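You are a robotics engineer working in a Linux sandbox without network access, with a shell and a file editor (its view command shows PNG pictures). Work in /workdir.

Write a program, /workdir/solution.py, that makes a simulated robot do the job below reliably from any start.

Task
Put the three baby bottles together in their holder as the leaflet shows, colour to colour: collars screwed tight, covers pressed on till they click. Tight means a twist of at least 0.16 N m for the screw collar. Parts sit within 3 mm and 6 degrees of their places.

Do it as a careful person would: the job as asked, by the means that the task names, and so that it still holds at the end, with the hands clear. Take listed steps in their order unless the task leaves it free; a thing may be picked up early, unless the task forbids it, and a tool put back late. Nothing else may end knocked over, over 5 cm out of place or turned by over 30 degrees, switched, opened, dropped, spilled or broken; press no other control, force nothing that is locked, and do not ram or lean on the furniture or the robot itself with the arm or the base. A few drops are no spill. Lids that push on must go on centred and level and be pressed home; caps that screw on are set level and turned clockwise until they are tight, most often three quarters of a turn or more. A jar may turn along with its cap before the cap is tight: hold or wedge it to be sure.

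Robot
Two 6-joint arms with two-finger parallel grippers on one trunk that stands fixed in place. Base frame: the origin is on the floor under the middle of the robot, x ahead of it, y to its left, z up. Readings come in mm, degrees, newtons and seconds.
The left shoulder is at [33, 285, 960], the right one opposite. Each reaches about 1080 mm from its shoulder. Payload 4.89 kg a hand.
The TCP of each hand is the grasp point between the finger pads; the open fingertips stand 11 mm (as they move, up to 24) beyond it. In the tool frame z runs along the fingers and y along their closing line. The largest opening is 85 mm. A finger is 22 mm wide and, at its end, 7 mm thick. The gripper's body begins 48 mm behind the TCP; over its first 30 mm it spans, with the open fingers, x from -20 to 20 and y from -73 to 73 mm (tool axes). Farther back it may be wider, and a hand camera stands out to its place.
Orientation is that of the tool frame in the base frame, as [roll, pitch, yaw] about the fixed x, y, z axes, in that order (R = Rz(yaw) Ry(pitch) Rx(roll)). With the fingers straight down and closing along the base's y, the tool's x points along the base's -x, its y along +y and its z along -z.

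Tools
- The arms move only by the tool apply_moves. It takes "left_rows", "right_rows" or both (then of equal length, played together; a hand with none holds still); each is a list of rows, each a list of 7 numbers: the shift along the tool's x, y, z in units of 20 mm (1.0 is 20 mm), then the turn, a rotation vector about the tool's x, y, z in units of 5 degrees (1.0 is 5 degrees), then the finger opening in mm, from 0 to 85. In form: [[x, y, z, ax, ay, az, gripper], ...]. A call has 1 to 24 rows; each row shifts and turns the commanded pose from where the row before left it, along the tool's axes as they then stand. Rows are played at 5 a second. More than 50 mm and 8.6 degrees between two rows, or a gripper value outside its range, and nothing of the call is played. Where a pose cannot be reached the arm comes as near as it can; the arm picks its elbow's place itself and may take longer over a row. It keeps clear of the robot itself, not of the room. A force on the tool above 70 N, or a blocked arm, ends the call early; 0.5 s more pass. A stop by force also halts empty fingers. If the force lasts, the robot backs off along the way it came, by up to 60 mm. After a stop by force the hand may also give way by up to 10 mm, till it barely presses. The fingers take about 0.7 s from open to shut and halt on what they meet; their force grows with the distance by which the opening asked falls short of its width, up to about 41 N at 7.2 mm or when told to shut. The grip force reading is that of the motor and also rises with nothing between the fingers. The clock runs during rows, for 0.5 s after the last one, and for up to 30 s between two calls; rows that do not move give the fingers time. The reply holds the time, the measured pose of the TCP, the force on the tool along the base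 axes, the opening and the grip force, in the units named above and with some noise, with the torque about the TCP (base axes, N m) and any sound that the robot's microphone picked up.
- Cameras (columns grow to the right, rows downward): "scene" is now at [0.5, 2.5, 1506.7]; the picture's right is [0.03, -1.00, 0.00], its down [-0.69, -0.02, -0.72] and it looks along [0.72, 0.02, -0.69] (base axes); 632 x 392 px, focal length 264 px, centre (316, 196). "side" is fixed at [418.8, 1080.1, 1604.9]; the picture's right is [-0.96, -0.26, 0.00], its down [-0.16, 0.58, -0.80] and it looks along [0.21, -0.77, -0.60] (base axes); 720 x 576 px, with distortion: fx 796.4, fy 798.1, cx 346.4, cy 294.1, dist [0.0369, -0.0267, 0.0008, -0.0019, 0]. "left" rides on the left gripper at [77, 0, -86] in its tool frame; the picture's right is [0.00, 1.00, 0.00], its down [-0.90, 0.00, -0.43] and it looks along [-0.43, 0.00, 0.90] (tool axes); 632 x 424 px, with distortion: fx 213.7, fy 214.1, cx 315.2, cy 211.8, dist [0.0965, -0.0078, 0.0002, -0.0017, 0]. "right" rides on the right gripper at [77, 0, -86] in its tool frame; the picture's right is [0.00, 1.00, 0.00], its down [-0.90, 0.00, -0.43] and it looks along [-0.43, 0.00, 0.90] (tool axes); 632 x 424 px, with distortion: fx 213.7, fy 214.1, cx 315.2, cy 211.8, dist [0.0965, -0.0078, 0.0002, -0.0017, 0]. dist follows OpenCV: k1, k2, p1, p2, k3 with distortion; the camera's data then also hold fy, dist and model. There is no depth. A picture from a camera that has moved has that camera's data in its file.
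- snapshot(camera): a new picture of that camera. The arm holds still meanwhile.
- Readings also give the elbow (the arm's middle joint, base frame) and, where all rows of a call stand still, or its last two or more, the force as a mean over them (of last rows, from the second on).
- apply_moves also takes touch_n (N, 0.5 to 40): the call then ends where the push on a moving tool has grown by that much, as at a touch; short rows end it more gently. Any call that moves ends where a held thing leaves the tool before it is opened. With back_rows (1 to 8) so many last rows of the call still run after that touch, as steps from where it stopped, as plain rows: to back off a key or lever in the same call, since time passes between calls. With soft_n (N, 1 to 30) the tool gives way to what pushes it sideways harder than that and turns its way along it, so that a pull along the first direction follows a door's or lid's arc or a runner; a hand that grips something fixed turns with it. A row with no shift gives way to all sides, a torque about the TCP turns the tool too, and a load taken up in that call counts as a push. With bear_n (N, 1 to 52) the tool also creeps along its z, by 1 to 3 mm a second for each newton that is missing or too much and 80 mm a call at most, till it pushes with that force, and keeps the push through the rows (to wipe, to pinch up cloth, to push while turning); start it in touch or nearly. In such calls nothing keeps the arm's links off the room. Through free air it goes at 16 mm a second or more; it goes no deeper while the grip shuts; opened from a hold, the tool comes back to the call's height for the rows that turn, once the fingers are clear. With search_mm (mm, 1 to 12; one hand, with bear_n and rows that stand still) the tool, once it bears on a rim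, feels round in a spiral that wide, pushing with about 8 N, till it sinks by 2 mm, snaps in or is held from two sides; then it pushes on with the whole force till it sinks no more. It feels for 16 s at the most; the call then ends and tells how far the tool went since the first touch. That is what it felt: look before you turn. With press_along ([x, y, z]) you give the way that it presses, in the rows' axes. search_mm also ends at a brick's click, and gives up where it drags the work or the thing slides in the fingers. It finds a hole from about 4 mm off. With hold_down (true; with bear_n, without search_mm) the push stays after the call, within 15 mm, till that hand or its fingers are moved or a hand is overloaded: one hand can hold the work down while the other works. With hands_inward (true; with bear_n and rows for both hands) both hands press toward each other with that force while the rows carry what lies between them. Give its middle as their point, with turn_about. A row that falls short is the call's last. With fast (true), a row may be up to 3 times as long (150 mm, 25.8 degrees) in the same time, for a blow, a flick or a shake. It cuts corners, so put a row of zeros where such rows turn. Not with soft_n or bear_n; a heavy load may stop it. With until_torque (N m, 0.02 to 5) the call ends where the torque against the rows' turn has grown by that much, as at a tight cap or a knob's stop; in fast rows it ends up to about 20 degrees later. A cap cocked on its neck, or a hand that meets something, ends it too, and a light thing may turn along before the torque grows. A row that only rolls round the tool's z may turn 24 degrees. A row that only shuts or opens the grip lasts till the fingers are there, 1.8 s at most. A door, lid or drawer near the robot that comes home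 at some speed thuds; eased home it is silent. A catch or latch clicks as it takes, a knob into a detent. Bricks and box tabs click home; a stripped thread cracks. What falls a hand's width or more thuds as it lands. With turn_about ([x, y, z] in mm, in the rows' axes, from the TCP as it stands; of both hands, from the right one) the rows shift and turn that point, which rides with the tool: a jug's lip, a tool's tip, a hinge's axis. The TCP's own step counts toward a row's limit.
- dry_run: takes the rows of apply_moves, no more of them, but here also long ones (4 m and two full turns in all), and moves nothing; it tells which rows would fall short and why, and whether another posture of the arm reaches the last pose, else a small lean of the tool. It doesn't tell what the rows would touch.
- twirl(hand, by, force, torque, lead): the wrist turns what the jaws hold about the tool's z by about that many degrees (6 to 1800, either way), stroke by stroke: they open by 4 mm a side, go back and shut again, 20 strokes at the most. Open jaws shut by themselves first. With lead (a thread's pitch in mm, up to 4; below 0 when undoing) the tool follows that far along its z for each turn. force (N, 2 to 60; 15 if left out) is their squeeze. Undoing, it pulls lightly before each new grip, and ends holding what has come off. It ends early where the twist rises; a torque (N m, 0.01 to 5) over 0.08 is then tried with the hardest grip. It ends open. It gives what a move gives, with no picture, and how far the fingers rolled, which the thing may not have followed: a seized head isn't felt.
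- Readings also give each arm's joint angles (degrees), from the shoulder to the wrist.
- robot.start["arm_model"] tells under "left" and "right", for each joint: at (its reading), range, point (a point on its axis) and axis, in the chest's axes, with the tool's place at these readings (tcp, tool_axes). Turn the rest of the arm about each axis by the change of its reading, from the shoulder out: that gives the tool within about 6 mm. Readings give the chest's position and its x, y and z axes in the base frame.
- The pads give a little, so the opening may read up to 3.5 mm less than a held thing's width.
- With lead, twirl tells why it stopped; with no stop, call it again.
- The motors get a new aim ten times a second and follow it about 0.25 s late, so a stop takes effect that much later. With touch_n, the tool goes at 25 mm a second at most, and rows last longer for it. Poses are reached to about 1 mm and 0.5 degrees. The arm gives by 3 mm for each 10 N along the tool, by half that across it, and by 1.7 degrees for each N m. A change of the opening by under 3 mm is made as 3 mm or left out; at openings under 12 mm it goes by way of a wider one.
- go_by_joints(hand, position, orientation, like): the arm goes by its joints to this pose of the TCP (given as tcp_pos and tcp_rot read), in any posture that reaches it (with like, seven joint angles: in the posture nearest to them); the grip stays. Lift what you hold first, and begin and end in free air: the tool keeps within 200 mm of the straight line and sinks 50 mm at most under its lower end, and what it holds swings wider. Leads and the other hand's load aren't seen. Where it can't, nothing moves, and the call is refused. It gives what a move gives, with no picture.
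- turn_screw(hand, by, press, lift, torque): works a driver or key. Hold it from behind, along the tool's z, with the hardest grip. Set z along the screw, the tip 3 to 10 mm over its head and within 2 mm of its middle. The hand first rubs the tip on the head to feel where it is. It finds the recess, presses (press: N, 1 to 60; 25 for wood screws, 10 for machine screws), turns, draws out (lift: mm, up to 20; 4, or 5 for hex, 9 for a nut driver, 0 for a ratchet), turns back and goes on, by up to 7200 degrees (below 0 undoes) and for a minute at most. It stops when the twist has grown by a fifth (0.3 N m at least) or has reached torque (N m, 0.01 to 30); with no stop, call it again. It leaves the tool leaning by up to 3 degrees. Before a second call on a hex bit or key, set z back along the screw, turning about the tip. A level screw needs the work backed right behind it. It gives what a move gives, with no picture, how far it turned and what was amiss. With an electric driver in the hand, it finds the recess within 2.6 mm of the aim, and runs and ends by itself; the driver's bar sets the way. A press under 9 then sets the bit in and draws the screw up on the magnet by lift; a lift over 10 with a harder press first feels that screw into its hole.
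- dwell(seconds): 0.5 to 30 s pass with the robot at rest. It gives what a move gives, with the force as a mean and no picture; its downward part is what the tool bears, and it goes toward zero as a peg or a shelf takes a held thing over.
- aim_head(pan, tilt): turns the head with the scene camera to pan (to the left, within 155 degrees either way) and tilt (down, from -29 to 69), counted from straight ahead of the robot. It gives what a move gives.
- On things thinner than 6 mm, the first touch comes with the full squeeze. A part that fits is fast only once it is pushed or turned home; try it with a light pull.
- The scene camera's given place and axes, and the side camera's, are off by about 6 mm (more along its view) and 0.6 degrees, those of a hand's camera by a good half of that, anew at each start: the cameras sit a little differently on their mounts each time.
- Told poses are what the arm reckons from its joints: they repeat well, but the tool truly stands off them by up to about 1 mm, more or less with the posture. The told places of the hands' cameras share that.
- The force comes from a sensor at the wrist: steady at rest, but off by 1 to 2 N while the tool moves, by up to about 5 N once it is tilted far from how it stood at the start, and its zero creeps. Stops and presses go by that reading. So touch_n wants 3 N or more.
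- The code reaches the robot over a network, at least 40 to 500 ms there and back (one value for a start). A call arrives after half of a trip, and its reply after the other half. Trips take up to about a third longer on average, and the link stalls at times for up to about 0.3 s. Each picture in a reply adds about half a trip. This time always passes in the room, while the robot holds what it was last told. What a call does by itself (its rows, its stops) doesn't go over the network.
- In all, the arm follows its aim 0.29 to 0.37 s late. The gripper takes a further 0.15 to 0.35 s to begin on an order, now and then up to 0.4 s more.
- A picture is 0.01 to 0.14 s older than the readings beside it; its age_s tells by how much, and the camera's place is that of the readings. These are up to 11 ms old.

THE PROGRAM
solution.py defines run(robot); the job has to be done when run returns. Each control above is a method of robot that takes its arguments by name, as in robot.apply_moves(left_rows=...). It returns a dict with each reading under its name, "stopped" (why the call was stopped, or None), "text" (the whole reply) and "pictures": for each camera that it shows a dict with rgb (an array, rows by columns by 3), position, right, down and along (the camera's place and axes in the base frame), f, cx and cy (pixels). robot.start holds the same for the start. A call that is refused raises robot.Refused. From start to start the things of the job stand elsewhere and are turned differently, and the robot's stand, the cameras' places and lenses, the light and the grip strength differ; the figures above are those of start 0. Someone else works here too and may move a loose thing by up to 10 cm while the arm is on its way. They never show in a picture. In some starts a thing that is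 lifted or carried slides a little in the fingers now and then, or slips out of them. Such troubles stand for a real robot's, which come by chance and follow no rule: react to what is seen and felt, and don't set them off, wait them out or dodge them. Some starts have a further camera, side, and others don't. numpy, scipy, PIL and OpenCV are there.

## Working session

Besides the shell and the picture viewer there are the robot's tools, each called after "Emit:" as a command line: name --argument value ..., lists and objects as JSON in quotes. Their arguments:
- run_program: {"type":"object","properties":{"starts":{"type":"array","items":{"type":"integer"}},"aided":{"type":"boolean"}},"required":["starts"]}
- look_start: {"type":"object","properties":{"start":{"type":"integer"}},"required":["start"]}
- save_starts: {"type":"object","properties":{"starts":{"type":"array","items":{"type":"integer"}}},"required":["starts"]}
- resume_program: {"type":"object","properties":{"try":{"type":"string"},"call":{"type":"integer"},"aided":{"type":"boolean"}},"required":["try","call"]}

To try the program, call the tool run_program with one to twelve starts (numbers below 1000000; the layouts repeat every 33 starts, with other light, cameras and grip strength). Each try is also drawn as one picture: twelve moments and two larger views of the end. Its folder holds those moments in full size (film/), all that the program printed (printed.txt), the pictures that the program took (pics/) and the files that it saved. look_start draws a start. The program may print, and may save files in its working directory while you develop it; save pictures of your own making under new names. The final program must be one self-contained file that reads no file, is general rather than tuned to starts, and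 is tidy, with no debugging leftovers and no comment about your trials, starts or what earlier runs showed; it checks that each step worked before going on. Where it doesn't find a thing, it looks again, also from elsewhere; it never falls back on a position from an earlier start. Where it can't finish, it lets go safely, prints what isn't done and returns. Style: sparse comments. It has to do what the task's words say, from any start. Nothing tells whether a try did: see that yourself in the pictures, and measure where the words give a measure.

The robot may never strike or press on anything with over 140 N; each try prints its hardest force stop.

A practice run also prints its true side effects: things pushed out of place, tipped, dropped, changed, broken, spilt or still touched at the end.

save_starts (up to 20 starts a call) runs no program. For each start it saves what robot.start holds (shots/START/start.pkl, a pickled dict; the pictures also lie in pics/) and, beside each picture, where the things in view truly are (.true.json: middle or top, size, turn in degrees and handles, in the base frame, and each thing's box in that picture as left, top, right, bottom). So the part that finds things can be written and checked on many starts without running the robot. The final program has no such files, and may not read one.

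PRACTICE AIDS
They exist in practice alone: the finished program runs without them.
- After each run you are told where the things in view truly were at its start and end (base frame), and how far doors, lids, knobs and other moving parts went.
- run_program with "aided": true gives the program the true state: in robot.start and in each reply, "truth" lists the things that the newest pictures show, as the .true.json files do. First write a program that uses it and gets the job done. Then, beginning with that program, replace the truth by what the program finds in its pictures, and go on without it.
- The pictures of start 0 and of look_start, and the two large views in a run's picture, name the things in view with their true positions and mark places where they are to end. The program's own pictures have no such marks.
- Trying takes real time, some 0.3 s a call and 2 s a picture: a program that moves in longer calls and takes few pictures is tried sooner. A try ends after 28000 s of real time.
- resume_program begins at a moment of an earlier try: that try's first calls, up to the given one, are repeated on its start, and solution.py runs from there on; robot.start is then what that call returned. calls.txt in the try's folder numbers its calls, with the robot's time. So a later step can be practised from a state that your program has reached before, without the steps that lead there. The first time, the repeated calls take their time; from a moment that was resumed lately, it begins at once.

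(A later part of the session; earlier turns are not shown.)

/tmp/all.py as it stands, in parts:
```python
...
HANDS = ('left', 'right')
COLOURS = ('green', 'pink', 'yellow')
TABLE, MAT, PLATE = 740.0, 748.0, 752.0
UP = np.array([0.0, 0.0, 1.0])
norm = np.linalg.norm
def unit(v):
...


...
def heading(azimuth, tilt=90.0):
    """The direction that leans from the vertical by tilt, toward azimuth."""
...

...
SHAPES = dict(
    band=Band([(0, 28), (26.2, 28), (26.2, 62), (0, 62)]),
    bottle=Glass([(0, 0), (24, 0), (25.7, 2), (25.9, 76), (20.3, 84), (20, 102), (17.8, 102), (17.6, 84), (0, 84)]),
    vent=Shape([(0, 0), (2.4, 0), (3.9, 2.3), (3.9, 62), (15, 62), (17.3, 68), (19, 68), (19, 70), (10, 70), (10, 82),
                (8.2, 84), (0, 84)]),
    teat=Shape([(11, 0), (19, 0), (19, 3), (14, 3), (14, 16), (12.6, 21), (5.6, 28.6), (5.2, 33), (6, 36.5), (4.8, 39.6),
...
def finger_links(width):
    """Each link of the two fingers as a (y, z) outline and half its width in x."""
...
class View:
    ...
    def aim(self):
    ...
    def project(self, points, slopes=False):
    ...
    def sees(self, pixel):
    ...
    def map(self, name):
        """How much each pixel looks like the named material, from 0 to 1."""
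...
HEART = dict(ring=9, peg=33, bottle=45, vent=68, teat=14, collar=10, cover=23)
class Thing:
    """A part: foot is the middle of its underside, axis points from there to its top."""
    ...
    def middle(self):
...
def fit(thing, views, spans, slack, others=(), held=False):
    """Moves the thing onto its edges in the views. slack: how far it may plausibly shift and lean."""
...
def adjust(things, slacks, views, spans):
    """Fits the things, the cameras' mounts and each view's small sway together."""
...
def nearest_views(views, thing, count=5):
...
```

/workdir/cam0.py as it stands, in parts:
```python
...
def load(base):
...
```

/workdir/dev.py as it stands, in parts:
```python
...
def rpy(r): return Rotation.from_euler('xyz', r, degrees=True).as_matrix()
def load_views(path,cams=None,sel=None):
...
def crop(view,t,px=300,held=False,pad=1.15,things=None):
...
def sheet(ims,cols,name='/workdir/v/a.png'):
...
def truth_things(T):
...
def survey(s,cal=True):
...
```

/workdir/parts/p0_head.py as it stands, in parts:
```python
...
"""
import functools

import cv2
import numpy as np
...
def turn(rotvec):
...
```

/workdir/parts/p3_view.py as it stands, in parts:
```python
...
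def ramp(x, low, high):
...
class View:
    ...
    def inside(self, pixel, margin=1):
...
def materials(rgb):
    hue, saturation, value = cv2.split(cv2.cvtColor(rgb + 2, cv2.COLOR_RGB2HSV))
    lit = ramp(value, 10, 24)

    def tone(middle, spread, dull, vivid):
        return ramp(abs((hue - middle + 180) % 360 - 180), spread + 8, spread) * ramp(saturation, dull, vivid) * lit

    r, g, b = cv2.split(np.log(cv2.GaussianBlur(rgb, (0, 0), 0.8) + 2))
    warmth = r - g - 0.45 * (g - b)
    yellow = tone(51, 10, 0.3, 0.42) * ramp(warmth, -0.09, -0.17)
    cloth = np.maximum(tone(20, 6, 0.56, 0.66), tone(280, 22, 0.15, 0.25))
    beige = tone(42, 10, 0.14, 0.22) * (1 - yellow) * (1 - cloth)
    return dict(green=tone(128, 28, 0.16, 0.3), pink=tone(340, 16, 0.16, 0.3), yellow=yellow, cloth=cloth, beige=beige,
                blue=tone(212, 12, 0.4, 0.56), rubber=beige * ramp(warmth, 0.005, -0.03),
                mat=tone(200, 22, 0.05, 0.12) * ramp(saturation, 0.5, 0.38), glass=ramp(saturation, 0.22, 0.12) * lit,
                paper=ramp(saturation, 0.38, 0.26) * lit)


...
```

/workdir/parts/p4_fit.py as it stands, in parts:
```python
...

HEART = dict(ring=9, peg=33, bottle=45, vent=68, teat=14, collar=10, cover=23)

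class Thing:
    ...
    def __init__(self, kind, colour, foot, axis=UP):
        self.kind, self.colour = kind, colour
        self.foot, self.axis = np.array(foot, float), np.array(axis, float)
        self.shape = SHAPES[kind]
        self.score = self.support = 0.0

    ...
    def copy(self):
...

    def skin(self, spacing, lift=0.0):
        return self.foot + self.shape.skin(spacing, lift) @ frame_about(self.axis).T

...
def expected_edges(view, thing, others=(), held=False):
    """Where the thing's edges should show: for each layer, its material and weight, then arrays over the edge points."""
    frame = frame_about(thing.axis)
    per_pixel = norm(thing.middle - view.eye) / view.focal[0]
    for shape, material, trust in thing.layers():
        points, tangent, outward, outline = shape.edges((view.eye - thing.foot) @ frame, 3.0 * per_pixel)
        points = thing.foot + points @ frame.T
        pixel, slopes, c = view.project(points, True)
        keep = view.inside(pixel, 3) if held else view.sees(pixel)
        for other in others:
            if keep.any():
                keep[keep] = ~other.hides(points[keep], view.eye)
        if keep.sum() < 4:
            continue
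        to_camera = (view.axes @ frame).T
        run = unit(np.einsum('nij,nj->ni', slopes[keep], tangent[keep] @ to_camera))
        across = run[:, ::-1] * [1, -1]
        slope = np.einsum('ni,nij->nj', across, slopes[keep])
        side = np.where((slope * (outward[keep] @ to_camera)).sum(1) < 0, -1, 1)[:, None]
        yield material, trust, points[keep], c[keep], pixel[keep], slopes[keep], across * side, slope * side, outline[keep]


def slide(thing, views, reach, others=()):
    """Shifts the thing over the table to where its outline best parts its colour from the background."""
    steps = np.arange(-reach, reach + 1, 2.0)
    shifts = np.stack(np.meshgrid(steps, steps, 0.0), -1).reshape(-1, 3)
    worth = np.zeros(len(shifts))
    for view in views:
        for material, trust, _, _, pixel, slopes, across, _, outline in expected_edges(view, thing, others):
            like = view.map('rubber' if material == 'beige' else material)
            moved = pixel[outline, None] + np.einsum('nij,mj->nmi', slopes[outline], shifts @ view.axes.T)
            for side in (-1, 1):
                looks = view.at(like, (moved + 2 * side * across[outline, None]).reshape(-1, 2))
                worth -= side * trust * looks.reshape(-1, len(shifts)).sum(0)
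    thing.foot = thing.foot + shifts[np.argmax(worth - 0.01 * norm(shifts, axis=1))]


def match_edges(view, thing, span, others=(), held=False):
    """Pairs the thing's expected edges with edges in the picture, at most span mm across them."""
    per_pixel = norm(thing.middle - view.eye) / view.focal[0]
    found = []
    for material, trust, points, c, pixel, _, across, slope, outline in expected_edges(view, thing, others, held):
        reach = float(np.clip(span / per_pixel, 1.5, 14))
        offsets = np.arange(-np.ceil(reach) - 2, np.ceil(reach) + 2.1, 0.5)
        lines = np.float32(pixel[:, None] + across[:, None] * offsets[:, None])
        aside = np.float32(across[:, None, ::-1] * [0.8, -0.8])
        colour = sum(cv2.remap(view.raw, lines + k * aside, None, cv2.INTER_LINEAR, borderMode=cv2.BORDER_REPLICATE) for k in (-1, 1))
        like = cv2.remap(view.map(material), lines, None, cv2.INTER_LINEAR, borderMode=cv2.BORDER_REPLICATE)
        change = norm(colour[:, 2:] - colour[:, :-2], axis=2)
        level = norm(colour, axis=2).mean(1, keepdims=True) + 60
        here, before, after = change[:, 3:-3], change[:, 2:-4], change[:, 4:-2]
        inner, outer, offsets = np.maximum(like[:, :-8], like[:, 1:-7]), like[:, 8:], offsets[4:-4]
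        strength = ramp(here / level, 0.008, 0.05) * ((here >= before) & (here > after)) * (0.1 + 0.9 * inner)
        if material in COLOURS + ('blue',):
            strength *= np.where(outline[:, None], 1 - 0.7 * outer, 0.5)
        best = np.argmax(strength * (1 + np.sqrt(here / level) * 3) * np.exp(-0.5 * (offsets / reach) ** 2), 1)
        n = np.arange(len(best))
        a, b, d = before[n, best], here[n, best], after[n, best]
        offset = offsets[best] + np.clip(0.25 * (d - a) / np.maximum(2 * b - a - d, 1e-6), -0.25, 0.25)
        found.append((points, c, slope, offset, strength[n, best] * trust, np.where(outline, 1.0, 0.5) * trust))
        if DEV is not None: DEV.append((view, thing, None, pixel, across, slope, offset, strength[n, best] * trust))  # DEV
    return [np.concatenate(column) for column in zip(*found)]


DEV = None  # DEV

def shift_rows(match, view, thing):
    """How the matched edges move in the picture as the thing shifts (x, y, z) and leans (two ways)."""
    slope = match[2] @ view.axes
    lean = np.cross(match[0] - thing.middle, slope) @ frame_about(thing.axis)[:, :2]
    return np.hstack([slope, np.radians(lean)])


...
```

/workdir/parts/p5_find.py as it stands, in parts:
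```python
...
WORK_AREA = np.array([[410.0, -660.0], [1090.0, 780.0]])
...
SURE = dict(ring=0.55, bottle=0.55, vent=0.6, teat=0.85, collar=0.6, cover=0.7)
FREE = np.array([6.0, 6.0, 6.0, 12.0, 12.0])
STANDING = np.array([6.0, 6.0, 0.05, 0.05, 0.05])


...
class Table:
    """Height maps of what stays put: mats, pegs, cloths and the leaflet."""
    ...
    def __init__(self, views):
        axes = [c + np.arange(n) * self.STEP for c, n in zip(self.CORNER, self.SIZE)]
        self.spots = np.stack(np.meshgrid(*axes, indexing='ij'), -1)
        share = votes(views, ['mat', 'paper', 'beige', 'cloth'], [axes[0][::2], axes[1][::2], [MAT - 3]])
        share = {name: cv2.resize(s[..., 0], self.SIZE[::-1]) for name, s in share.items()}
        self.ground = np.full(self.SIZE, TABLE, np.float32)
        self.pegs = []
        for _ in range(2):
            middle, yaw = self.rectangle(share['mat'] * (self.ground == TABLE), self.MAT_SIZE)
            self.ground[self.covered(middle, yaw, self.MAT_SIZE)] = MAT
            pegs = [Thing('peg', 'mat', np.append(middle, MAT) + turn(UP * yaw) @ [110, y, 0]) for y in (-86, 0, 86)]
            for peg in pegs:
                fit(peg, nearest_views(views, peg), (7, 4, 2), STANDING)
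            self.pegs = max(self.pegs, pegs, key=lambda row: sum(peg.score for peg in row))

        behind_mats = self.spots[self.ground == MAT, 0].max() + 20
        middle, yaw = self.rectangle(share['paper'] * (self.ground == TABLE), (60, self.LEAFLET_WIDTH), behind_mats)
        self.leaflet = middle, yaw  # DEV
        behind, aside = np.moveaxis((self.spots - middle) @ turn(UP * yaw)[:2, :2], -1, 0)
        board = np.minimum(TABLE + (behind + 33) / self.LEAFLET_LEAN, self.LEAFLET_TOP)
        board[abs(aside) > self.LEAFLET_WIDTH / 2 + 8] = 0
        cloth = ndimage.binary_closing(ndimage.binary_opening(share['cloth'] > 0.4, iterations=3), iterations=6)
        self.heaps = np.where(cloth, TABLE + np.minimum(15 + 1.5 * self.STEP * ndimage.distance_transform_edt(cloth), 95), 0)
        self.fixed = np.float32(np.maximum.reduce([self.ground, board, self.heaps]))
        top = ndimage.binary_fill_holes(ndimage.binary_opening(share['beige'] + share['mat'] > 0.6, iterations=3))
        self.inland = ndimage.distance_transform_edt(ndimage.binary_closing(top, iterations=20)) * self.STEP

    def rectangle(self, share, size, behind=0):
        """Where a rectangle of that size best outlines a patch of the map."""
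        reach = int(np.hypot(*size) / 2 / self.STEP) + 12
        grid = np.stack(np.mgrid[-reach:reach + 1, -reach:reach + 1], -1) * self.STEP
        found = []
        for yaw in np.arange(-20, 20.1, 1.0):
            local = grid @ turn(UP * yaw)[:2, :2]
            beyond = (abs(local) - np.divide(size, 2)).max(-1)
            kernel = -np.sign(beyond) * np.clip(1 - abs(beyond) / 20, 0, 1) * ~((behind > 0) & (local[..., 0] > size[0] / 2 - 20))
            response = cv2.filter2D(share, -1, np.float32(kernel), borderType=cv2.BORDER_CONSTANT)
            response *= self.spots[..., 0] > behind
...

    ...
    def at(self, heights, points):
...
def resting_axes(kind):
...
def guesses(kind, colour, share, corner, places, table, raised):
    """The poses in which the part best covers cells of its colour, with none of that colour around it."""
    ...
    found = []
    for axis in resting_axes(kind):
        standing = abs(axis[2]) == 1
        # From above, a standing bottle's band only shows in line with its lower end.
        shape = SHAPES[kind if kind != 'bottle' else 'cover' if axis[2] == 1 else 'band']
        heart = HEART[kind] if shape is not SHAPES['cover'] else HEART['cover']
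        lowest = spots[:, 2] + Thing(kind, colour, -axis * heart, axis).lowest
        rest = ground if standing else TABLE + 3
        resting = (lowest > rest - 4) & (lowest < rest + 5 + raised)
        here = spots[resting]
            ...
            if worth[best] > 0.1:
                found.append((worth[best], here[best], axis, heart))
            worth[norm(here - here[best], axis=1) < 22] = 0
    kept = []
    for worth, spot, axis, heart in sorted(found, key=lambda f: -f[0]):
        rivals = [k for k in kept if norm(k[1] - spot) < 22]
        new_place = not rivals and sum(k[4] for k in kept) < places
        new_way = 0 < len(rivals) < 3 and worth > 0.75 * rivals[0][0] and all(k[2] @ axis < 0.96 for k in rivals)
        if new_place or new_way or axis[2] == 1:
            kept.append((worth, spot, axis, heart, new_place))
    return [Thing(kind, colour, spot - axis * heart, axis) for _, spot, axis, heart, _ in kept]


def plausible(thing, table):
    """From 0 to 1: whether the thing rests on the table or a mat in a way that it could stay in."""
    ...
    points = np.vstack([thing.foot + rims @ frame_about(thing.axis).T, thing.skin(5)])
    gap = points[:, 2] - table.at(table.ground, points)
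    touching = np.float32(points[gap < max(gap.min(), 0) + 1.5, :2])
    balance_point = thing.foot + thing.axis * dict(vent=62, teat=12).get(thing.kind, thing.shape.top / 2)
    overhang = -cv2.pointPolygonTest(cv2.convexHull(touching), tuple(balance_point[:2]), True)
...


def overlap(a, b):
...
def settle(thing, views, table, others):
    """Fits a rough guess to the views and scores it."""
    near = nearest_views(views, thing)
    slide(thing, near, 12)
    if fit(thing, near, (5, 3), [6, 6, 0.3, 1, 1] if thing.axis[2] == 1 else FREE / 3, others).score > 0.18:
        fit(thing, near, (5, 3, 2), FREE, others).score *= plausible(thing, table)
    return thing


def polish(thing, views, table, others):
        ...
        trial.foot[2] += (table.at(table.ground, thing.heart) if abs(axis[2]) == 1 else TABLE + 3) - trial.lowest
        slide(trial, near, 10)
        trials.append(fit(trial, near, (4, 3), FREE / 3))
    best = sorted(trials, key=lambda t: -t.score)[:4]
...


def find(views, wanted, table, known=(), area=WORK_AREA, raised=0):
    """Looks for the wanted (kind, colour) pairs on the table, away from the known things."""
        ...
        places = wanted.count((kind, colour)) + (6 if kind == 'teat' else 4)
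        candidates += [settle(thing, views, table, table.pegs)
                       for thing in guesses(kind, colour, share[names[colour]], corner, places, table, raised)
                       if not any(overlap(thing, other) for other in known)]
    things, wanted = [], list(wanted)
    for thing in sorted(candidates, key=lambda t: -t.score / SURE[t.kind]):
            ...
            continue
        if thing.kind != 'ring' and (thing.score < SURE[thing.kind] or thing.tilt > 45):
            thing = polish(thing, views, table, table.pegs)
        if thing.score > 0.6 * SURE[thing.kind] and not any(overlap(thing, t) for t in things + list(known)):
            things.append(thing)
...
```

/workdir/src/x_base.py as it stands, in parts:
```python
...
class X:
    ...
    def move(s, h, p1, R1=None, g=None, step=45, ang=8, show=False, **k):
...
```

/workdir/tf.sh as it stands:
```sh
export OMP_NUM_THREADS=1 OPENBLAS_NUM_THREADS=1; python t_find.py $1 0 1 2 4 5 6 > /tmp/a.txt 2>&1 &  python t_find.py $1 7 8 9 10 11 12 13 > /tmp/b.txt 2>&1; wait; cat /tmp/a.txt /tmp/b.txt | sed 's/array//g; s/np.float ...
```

```bash
cd /workdir && python - <<'E'
s=open('parts/p5_find.py').read()
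s=s.replace("""    for axis in resting_axes(kind):
        standing = abs(axis[2]) == 1
        # From above, a standing bottle's band only shows in line with its lower end.
        shape = SHAPES[kind if kind != 'bottle' else 'cover' if axis[2] == 1 else 'band']
        heart = HEART[kind] if shape is not SHAPES['cover'] else HEART['cover']
        lowest = spots[:, 2] + Thing(kind, colour, -axis * heart, axis).lowest
        rest = ground if standing else TABLE + 3
""","""    shape, heart = SHAPES['band' if kind == 'bottle' else kind], HEART[kind]
    for axis in resting_axes(kind):
        lowest = spots[:, 2] + Thing(kind, colour, -axis * heart, axis).lowest
        rest = ground if abs(axis[2]) == 1 else TABLE + 3
""")
s=s.replace("found.append((worth[best], here[best], axis, heart))","found.append((worth[best], here[best], axis))")
s=s.replace("for worth, spot, axis, heart in sorted","for worth, spot, axis in sorted").replace("sum(k[4] for k in kept)","sum(k[3] for k in kept)").replace("kept.append((worth, spot, axis, heart, new_place))","kept.append((worth, spot, axis, new_place))").replace("for _, spot, axis, heart, _ in kept]","for _, spot, axis, _ in kept]")
s=s.replace("def plausible(",'''def standing_bottles(views, colour, table, area):
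    """Guesses from the near side of the band, which is all that shows of it from above."""
    spots = table.spots[::3, ::3].reshape(-1, 2)
    spots = spots[((spots > area[0]) & (spots < area[1])).all(1)]
    spots = np.column_stack([spots, table.at(table.ground, spots)])
    spots = spots[(table.at(table.inland, spots) > 0) & (table.at(table.fixed, spots) < MAT + 25)]
    worth = np.zeros(len(spots))
    for view in views:
        toward = unit((view.eye - spots) * [1, 1, 0])
        aside = toward[:, [1, 0, 2]] * [1, -1, 0]
        for out, side, height, sign in ((26, 0, 35, 1), (26, 0, 55, 1), (18, 18, 45, 1), (18, -18, 45, 1),
                                        (26, 0, 16, -1), (26, 0, 74, -1), (0, 34, 45, -1), (0, -34, 45, -1)):
            pixel = view.project(spots + toward * out + aside * side + UP * height)
            worth += sign * view.at(view.map(colour), pixel) * view.sees(pixel)
    found = []
    while len(found) < 4 and worth.max(initial=0) > 2:
        best = spots[np.argmax(worth)]
        found.append(Thing('bottle', colour, best))
        worth[norm(spots - best, axis=1) < 30] = 0
    return found


def plausible(''')
s=s.replace("""        candidates += [settle(thing, views, table, table.pegs)
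                       for thing in guesses(kind, colour, share[names[colour]], corner, places, table, raised)
                       if not any(overlap(thing, other) for other in known)]
""","""        rough = guesses(kind, colour, share[names[colour]], corner, places, table, raised)
        if kind == 'bottle':
            rough += standing_bottles(views, colour, table, area)
        candidates += [settle(t, views, table, table.pegs) for t in rough if not any(overlap(t, other) for other in known)]
""")
s=s.replace("""    gap = points[:, 2] - table.at(table.ground, points)
    touching = np.float32(points[gap < max(gap.min(), 0) + 1.5, :2])
""","""    gaps = [points[:, 2] - table.at(table.ground, points + [x, y, 0]) for x in (-3, 3) for y in (-3, 3)]
    gap = np.min(gaps, 0)
    touching = np.float32(points[gap < np.max(gaps, 0).min() + 2, :2])
""")
s=s.replace("def find(views, wanted, table, known=(), area=WORK_AREA, raised=0):","def find(views, wanted, table, known=(), area=WORK_AREA, raised=0, thorough=True):")
s=s.replace("if thing.kind != 'ring' and (thing.score","if thorough and thing.kind != 'ring' and (thing.score")
s=s.replace("if thing.score > 0.6 * SURE[thing.kind] and","if thing.score > (0.6 if thorough else 0.45) * SURE[thing.kind] and")
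s+='''
def calibrate(things, views, table, spans):
    """Refines the cameras' mounts on these things; those that stand flat give the height."""
    slacks = []
    for thing in things:
        height = PLATE if thing.kind == 'ring' else table.at(table.ground, thing.foot)
        ring = thing.foot + np.array([heading(a) for a in range(0, 360, 30)]) * (thing.shape.radius + 5)
        flat = thing.kind == 'ring' or thing.kind != 'vent' and thing.tilt < 9 and np.ptp(table.at(table.ground, ring)) == 0
        if flat:
            thing.axis, thing.foot = UP, np.append(thing.middle[:2], height)
        slacks.append(STANDING if flat else FREE)
    adjust(things, slacks, views, spans)

'''
open('parts/p5_find.py','w').write(s)
E
cat > t_find.py <<'E'
import dev; from dev import *
W=[(k,c) for k in ('ring','bottle','collar','cover') for c in COLOURS]+[('vent','blue'),('teat','beige')]*3
for s in map(int,sys.argv[2:]):
    V,cams,_=survey(s,0)
    TR=truth_things(max((v.pic['truth'] for v in V),key=len))
    t0=time.time(); tab=Table(V); F=find(V,[(k,c) for k in ('ring','collar','cover') for c in COLOURS],tab,thorough=False); n0=len(F)
    calibrate(F,V,tab,(6,4,3,2)); m0=[c.mount for c in cams.values()]
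    t1=time.time(); tab=Table(V); F=find(V,W,tab); calibrate(F,V,tab,(3,2,2)); line=f'{s} {t1-t0:.1f}s {time.time()-t1:.1f}s n={n0},{len(F)}'
    line+=' pegs %.2f'%(min(p.score for p in tab.pegs))
    def good(t,o): return t.kind==o.kind and norm(t.middle-o.true)<4 and abs(t.tilt-o.ttilt)<7
    for kind in ('ring','bottle','vent','teat','collar','cover'):
        tr=[max([t.score for t in F if good(t,o)],default=0) for o in TR if o.kind==kind]
        far=[t for t in dev.CANDS if t.kind==kind and not any(overlap(t,f) for f in F)]
        line+=f' | {kind} {min(tr):.2f}/{max([t.score for t in far],default=0):.2f}'
    E=np.array([t.middle-o.true for t in F for o in TR if good(t,o)])
    print(line,E.mean(0).round(1),E.std(0).round(1),'dm',max(abs(c.mount-m)[:3].max() for c,m in zip(cams.values(),m0)).round(1))
    for t in F:
        if not any(good(t,o) for o in TR): print('   BAD',t.kind,t.colour,t.middle,'%.0f %.2f'%(t.tilt,t.score),[(o.kind,o.true,o.ttilt) for o in TR if norm(o.true-t.middle)<50])
    pickle.dump(([(t.kind,t.colour,t.foot,t.axis) for t in F],tab,{h:c.mount for h,c in cams.items()}) if 0 else ([(t.kind,t.colour,t.foot,t.axis) for t in F],{h:c.mount for h,c in cams.items()},[v.sway for v in V]),open(f'/workdir/v/found{s}.pkl','wb'))
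E
bash tf.sh 0
```

```text
0 10.5s 19.9s n=9,17 pegs 0.74 | ring 0.54/0.00 | bottle 0.51/0.10 | vent 0.00/0.33 | teat 0.92/0.40 | collar 0.59/0.00 | cover 0.69/0.00 [-0.8 -0.4  0.4] [0.4 0.2 0.6] dm 0.3
1 9.7s 20.2s n=9,18 pegs 0.40 | ring 0.56/0.00 | bottle 0.51/0.09 | vent 0.68/0.14 | teat 0.62/0.31 | collar 0.57/0.00 | cover 0.66/0.00 [0.9 0.4 0.1] [0.5 0.3 0.4] dm 0.3
2 10.7s 19.3s n=9,17 pegs 0.63 | ring 0.65/0.00 | bottle 0.00/0.09 | vent 0.61/0.17 | teat 0.85/0.41 | collar 0.70/0.16 | cover 0.81/0.00 [0.2 0.5 0.2] [0.5 0.8 0.5] dm 0.4
4 9.7s 19.6s n=9,18 pegs 0.43 | ring 0.65/0.00 | bottle 0.56/0.00 | vent 0.76/0.21 | teat 0.93/0.35 | collar 0.59/0.00 | cover 0.76/0.00 [ 0.2 -0.7  0.2] [0.4 0.4 0.4] dm 0.5
5 9.9s 21.2s n=9,18 pegs 0.42 | ring 0.59/0.00 | bottle 0.51/0.13 | vent 0.70/0.16 | teat 0.84/0.40 | collar 0.65/0.00 | cover 0.81/0.00 [ 0.6  1.2 -0. ] [0.3 0.3 0.4] dm 0.4
6 8.4s 18.2s n=9,18 pegs 0.35 | ring 0.44/0.00 | bottle 0.53/0.12 | vent 0.70/0.19 | teat 0.94/0.35 | collar 0.69/0.00 | cover 0.82/0.00 [ 0.5  1.  -0.1] [0.3 0.7 0.3] dm 0.8
7 10.4s 20.2s n=9,17 pegs 0.58 | ring 0.60/0.00 | bottle 0.00/0.10 | vent 0.50/0.19 | teat 1.02/0.41 | collar 0.73/0.00 | cover 0.70/0.00 [ 0.3 -1.5  0. ] [0.4 0.4 0.3] dm 0.8
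8 9.5s 20.3s n=7,17 pegs 0.48 | ring 0.57/0.00 | bottle 0.00/0.10 | vent 0.64/0.17 | teat 0.71/0.30 | collar 0.53/0.00 | cover 0.76/0.00 [-0.3 -1.7  0.1] [0.4 0.6 0.4] dm 1.6
9 10.2s 19.9s n=9,18 pegs 0.69 | ring 0.63/0.00 | bottle 0.53/0.00 | vent 0.65/0.14 | teat 0.95/0.36 | collar 0.65/0.00 | cover 0.70/0.00 [-0.9 -0.3  0.2] [0.4 0.3 0.4] dm 0.9
10 10.5s 18.9s n=8,18 pegs 0.37 | ring 0.64/0.00 | bottle 0.57/0.08 | vent 0.65/0.17 | teat 0.90/0.38 | collar 0.74/0.07 | cover 0.75/0.00 [ 0.3 -0.8  0.1] [0.5 0.8 0.5] dm 0.6
11 9.8s 19.6s n=9,18 pegs 0.69 | ring 0.55/0.00 | bottle 0.49/0.07 | vent 0.74/0.18 | teat 0.94/0.27 | collar 0.77/0.00 | cover 0.77/0.00 [0.7 0.7 0. ] [0.4 0.4 0.3] dm 0.7
12 9.6s 18.6s n=9,18 pegs 0.19 | ring 0.62/0.00 | bottle 0.65/0.09 | vent 0.71/0.16 | teat 1.06/0.39 | collar 0.68/0.00 | cover 0.81/0.00 [-0.6  0.9  0.2] [0.6 0.3 0.4] dm 0.4
13 8.7s 19.6s n=9,18 pegs 0.72 | ring 0.57/0.00 | bottle 0.53/0.10 | vent 0.40/0.17 | teat 0.85/0.42 | collar 0.75/0.00 | cover 0.79/0.00 [ 0.3 -0.1  0.1] [0.5 0.5 0.4] dm 0.2
```

```bash
cd /workdir && cat >> dev.py <<'E'
def found(s):
    V,cams,T=survey(s); TT,m,sw=pickle.load(open(f'/workdir/v/found{s}.pkl','rb'))
    for h in HANDS: cams[h].mount=m[h]
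    for v,w in zip(V,sw): v.sway=w; v.aim()
    return V,cams,T,[Thing(*t) for t in TT]
E
cat > t_dbg.py <<'E'
import dev; from dev import *
ims=[]
for s in (0,2,7,8):
    V,cams,T,F=found(s); tab=Table(V)
    for t in T:
        if not any(overlap(t,f) for f in F):
            near=nearest_views(V,t,6); fit(t,near[:5],(3,2),FREE)
            print(s,t.kind,t.colour,t.true,t.ttilt,'%.2f'%t.score,plausible(t,tab),'inland',tab.at(tab.inland,t.heart),tab.at(tab.fixed,t.heart),tab.at(tab.ground,t.heart))
            row=[crop(v,t,220,pad=1.3) for v in near]; ims+=row+[np.zeros_like(row[0])]*(6-len(row))
sheet(ims,6)
E
python t_dbg.py | sed 's/array//g'
```

```text
0 vent blue [ 942. -209.  782.] 0 0.32 1.0 inland 97.59098319004681 740.0 740.0
2 bottle yellow [853. 603. 766.] 90 0.74 1.0 inland 0.0 740.0 740.0
7 bottle pink [979. 199. 766.] 90 0.60 1.0 inland 0.0 740.0 740.0
8 bottle green [875. 617. 765.] 91 0.63 1.0 inland 0.0 740.0 740.0
```

View /workdir/v/a.png

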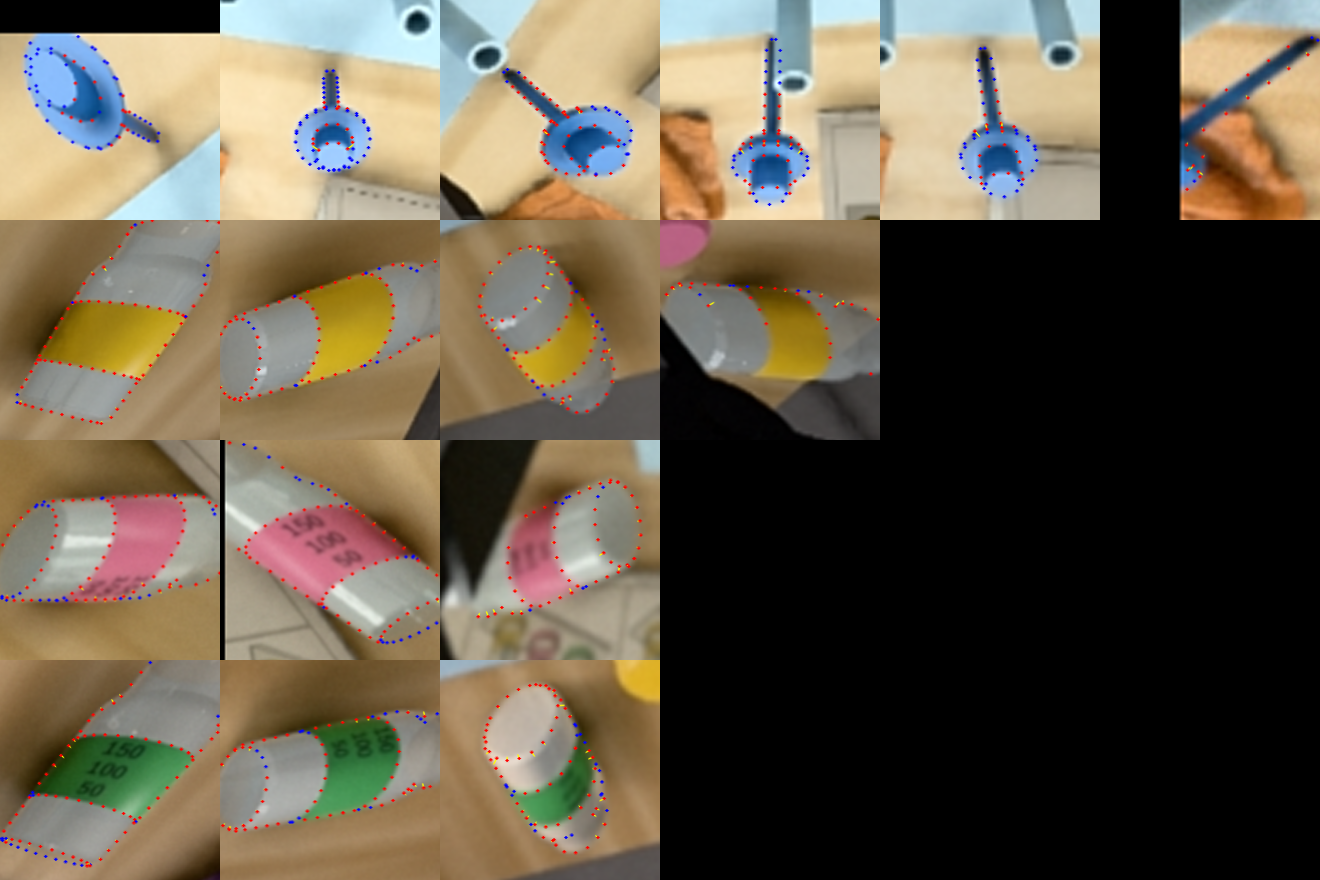

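```bash
cd /workdir
python - <<'E'
s=open('parts/p3_view.py').read()
s=s.replace("""blue=tone(212, 12, 0.4, 0.56), rubber""","""blue=blue, rubber""")
s=s.replace("    beige = tone(42","    blue = tone(214, 14, 0.25, 0.35) * ramp(b - g, 0.19, 0.29)\n    beige = tone(42")
s=s.replace("mat=tone(200, 22, 0.05, 0.12) * ramp(saturation, 0.5, 0.38)","mat=tone(200, 22, 0.05, 0.12) * (1 - blue)")
open('parts/p3_view.py','w').write(s)
s=open('parts/p5_find.py').read()
a=s.index("        top = ndimage.binary_fill_holes"); b=s.index("    def rectangle")
s=s[:a]+'''        bare = ndimage.binary_opening(share['beige'] + share['mat'] > 0.7, iterations=4)
        rows, columns = np.flatnonzero(bare.mean(1) > 0.25), np.flatnonzero(bare.mean(0) > 0.3)
        top = np.zeros(self.SIZE, bool)
        top[max(rows[0], 1):rows[-1], max(columns[0], 1):columns[-1]] = True
        self.inland = ndimage.distance_transform_edt(top) * self.STEP

'''+s[b:]
s=s.replace("FREE = np.array([6.0, 6.0, 6.0, 12.0, 12.0])\nSTANDING = np.array([6.0, 6.0, 0.05, 0.05, 0.05])\n","")
s=s.replace("fit(peg, nearest_views(views, peg), (7, 4, 2), STANDING)","fit([peg], nearest_views(views, peg), (7, 4, 2), STANDING)")
s=s.replace("""    if fit(thing, near, (5, 3), [6, 6, 0.3, 1, 1] if thing.axis[2] == 1 else FREE / 3, others).score > 0.18:
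        fit(thing, near, (5, 3, 2), FREE, others).score *= plausible(thing, table)
""","""    if fit([thing], near, (5, 3), [6, 6, 0.3, 1, 1, 1] if thing.axis[2] == 1 else FREE / 3, others) > 0.18:
        thing.score = fit([thing], near, (5, 3, 2), FREE, others) * plausible(thing, table)
""")
s=s.replace("        trials.append(fit(trial, near, (4, 3), FREE / 3))","        fit([trial], near, (4, 3), FREE / 3)\n        trials.append(trial)")
s=s.replace("slide(thing, near, 12)","slide([thing], near, 12)").replace("slide(trial, near, 10)","slide([trial], near, 10)")
open('parts/p5_find.py','w').write(s)

s=open('parts/p4_fit.py').read()
a=s.index("def slide("); b=s.index("def match_edges")
s=s[:a]+'''def slide(things, views, reach, others=(), tool=None):
    """Shifts the things, over the table or between the tool's pads, to where their outlines best enclose their colours."""
    steps = np.arange(-reach, reach + 1, 2.0)
    shifts = np.stack(np.meshgrid(steps, steps), -1).reshape(-1, 2) @ (np.eye(3)[:2] if tool is None else tool.T[::2])
    worth = np.zeros(len(shifts))
    for view, thing in itertools.product(views, things):
        for material, trust, _, _, pixel, slopes, across, _, outline in expected_edges(view, thing, others, tool is not None):
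            like = view.map('rubber' if material == 'beige' else material)
            moved = pixel[outline, None] + np.einsum('nij,mj->nmi', slopes[outline], shifts @ view.axes.T)
            for side in (-1, 1):
                looks = view.at(like, (moved + 2 * side * across[outline, None]).reshape(-1, 2))
                worth -= side * trust * looks.reshape(-1, len(shifts)).sum(0)
    for thing in things:
        thing.foot = thing.foot + shifts[np.argmax(worth - 0.01 * norm(shifts, axis=1))]


'''+s[b:]
s=s.replace("""            if keep.any():
                keep[keep]""","""            if other is not thing and keep.any():
                keep[keep]""")
a=s.index("def shift_rows")
s=s[:a]+'''def motion_rows(match, view, pivot):
    """How the matched edges move in the picture as their thing shifts, and turns about the pivot."""
    slope = match[2] @ view.axes
    return np.hstack([slope, np.radians(np.cross(match[0] - pivot, slope))])


def edge_weights(match, left, scale):
    return match[4] / (1 + (left / scale) ** 2) ** 2


def fit(things, views, spans, slack, others=(), tool=None):
    """Moves the things as one body onto their edges in the views and returns the share of edges found.

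    slack: how far they may plausibly shift along and turn about the base's axes, or the tool's if they are held.
    """
    axes = np.kron(np.eye(2), np.eye(3) if tool is None else tool)
    stiffness = axes / np.square(slack) @ axes.T
    total, score = np.zeros(6), 0.0
    for span in spans:
        pivot = np.mean([thing.heart for thing in things], 0)
        matches = [(view, match_edges(view, thing, span, others, tool is not None)) for view in views for thing in things]
        matches = [(view, match) for view, match in matches if match]
        if not matches:
            break
        rows = np.vstack([motion_rows(match, view, pivot) for view, match in matches])
        match = [np.concatenate(column) for column in zip(*[match for _, match in matches])]
        change = np.zeros(6)
        for narrow in (1, 2, 4):
            weight = edge_weights(match, match[3] - rows @ change, np.maximum(span * norm(match[2], axis=1) / narrow, 1.0)) / 2
            change = np.linalg.solve(rows.T * weight @ rows + stiffness, rows.T @ (weight * match[3]) - stiffness @ total)
        for thing in things:
            thing.move(change, pivot)
        total += change
        score = edge_weights(match, match[3] - rows @ change, 1.5).sum() / max(match[5].sum(), 20)
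    for thing in things:
        thing.score = score
    return score


def adjust(things, slacks, views, spans):
    """Fits the things, the cameras' mounts and each view's small sway together."""
    cameras = list({id(view.camera): view.camera for view in views}.values())
    stiffness = np.concatenate(slacks + [[4, 4, 4, 0.5, 0.5, 0.5]] * len(cameras) + [[0.3, 0.3, 0.3, 0.06, 0.06, 0.06]] * len(views)) ** -2.0
    total = np.concatenate([np.zeros(6 * len(things))] + [c.mount for c in cameras] + [v.sway for v in views])
    of_thing, of_camera, of_view = np.split(np.arange(len(total)).reshape(-1, 6), [len(things), len(things) + len(cameras)])
    for span in spans:
        blocks = []
        for (k, view), (n, thing) in itertools.product(enumerate(views), enumerate(things)):
            match = view.inside(view.project(thing.middle[None]))[0] and match_edges(view, thing, span)
            if match:
                own = -np.hstack([match[2], np.radians(np.cross(match[1], match[2]))])
                columns = np.concatenate([of_thing[n], of_camera[cameras.index(view.camera)], of_view[k]])
                blocks.append((columns, np.hstack([motion_rows(match, view, thing.heart), own, own]), match))
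        change = np.zeros(len(total))
        for narrow in (1, 2, 4):
            information, pull = np.diag(stiffness), -stiffness * total
            for columns, rows, match in blocks:
                scale = np.maximum(span * norm(match[2], axis=1) / narrow, 1.0)
                weight = edge_weights(match, match[3] - rows @ change[columns], scale) / 2
                information[np.ix_(columns, columns)] += rows.T * weight @ rows
                pull[columns] += rows.T @ (weight * match[3])
            change = np.linalg.solve(information, pull)
        total += change
        for thing, columns in zip(things, of_thing):
            thing.move(change[columns], thing.heart)
        for camera, columns in zip(cameras, of_camera):
            camera.mount = total[columns]
        for view, columns in zip(views, of_view):
            view.sway = total[columns]
            view.aim()

'''
s=s.replace("self.score = self.support = 0.0","self.score = 0.0")
s=s.replace("    def skin(self, spacing","""    def move(self, change, pivot):
        rotation = turn(change[3:])
        self.foot, self.axis = pivot + change[:3] + rotation @ (self.foot - pivot), rotation @ self.axis

    def skin(self, spacing""")
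s=s.replace("HEART = dict","FREE = np.array([6.0, 6.0, 6.0, 12.0, 12.0, 12.0])\nSTANDING = np.array([6.0, 6.0, 0.05, 0.05, 0.05, 0.05])\nHEART = dict")
open('parts/p4_fit.py','w').write(s)
s=open('parts/p0_head.py').read()
s=s.replace("import functools\n","import functools\nimport itertools\n")
open('parts/p0_head.py','w').write(s)
E
bash tf.sh 0 | cut -c1-190
python - <<'E'
import dev; from dev import *
V,cams=load_views('runs/012_start0/log.pkl',sel=[28,32,35,36]); cams['right'].mount=np.array([2.38,1.37,3.22,-.19,.28,-.02])
ims=[]
for v in V:
    v.aim(); p,r,w=v.pic['other']; p=np.array(p); R=rpy(r)
    im=cv2.resize(np.uint8(255*(v.pic['rgb'][:,:,::-1]/255.)**.5),None,fx=2.4,fy=2.4,interpolation=cv2.INTER_CUBIC)
    def line(pts,c):
        px=v.project(p+np.array(pts,float)@R.T); cv2.polylines(im,[np.int32(px*2.4)],False,c,1,cv2.LINE_AA)
    side=v.pic['tag']=='side'
    for k in range(-100,101,20):
        line([(k,0,z) if side else (0,k,z) for z in range(-260,21,20)],(0,0,255) if k%100==0 else (0,200,255))
    for z in range(-260,21,20):
        line([(k,0,z) if side else (0,k,z) for k in range(-100,101,20)],(0,0,255) if z%100==0 else (0,200,255))
    if not side:
        for o,hx in finger_links(w): line([(0,y,z) for y,z in np.vstack([o,o[:1]])],(0,255,0))
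    print(v.pic['tag'],(v.eye-p)@R)
    ims.append(im[:,420:1100][::-1,::-1].copy())
sheet([ims[0],ims[2],ims[3]],3)
E
```

```text
0 10.2s 19.2s n=9,18 pegs 0.63 | ring 0.53/0.00 | bottle 0.51/0.10 | vent 0.40/0.17 | teat 0.92/0.28 | collar 0.59/0.00 | cover 0.69/0.00 [-0.8 -0.4  0.4] [0.4 0.2 0.6] dm 0.3
1 9.5s 21.2s n=9,18 pegs 0.43 | ring 0.56/0.00 | bottle 0.51/0.09 | vent 0.74/0.16 | teat 0.68/0.31 | collar 0.57/0.00 | cover 0.66/0.00 [0.9 0.4 0.2] [0.5 0.3 0.4] dm 0.2
2 10.7s 19.2s n=9,17 pegs 0.63 | ring 0.65/0.00 | bottle 0.00/0.09 | vent 0.62/0.18 | teat 0.85/0.41 | collar 0.70/0.15 | cover 0.81/0.00 [0.2 0.5 0.2] [0.5 0.8 0.5] dm 0.4
4 9.8s 19.3s n=9,18 pegs 0.43 | ring 0.65/0.00 | bottle 0.56/0.00 | vent 0.76/0.20 | teat 0.93/0.36 | collar 0.59/0.00 | cover 0.76/0.00 [ 0.2 -0.7  0.2] [0.4 0.4 0.4] dm 0.5
5 10.2s 22.1s n=9,18 pegs 0.48 | ring 0.59/0.00 | bottle 0.51/0.13 | vent 0.66/0.16 | teat 0.85/0.31 | collar 0.65/0.08 | cover 0.81/0.00 [ 0.6  1.2 -0. ] [0.3 0.2 0.4] dm 0.5
6 9.6s 18.7s n=9,18 pegs 0.38 | ring 0.44/0.00 | bottle 0.53/0.12 | vent 0.72/0.19 | teat 0.94/0.31 | collar 0.69/0.00 | cover 0.82/0.00 [ 0.5  1.  -0.1] [0.3 0.7 0.3] dm 0.8
7 10.6s 20.5s n=9,18 pegs 0.60 | ring 0.60/0.00 | bottle 0.52/0.10 | vent 0.57/0.22 | teat 1.02/0.41 | collar 0.73/0.00 | cover 0.69/0.00 [ 0.3 -1.5  0. ] [0.5 0.4 0.4] dm 1.1
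8 9.7s 20.3s n=7,16 pegs 0.46 | ring 0.57/0.00 | bottle 0.00/0.11 | vent 0.66/0.16 | teat 0.71/0.34 | collar 0.53/0.00 | cover 0.76/0.00 [-0.3 -1.6  0.2] [0.4 0.6 0.3] dm 1.6
9 10.6s 19.7s n=9,18 pegs 0.58 | ring 0.63/0.00 | bottle 0.53/0.00 | vent 0.68/0.16 | teat 0.95/0.34 | collar 0.64/0.00 | cover 0.70/0.00 [-0.9 -0.3  0.2] [0.4 0.3 0.4] dm 1.0
10 10.4s 18.5s n=8,18 pegs 0.38 | ring 0.64/0.00 | bottle 0.57/0.09 | vent 0.74/0.17 | teat 0.90/0.43 | collar 0.73/0.08 | cover 0.75/0.00 [ 0.3 -0.8  0.1] [0.5 0.8 0.5] dm 0.6
11 10.2s 20.4s n=9,18 pegs 0.63 | ring 0.55/0.00 | bottle 0.49/0.08 | vent 0.74/0.16 | teat 0.94/0.27 | collar 0.77/0.00 | cover 0.77/0.00 [0.7 0.7 0. ] [0.4 0.4 0.3] dm 0.7
12 9.5s 19.7s n=9,18 pegs 0.21 | ring 0.62/0.00 | bottle 0.65/0.09 | vent 0.73/0.17 | teat 1.06/0.38 | collar 0.68/0.00 | cover 0.81/0.00 [-0.6  0.9  0.2] [0.6 0.3 0.4] dm 0.4
13 10.2s 21.4s n=9,18 pegs 0.72 | ring 0.57/0.00 | bottle 0.53/0.00 | vent 0.57/0.17 | teat 0.85/0.37 | collar 0.76/0.00 | cover 0.79/0.00 [ 0.3 -0.1  0.1] [0.5 0.5 0.3] dm 0.2
front [307.67   0.83 -37.98]
front [307.77   0.93 -37.98]
side [   4.39 -307.58  -38.59]
back [-337.35   -3.15  -37.93]
```

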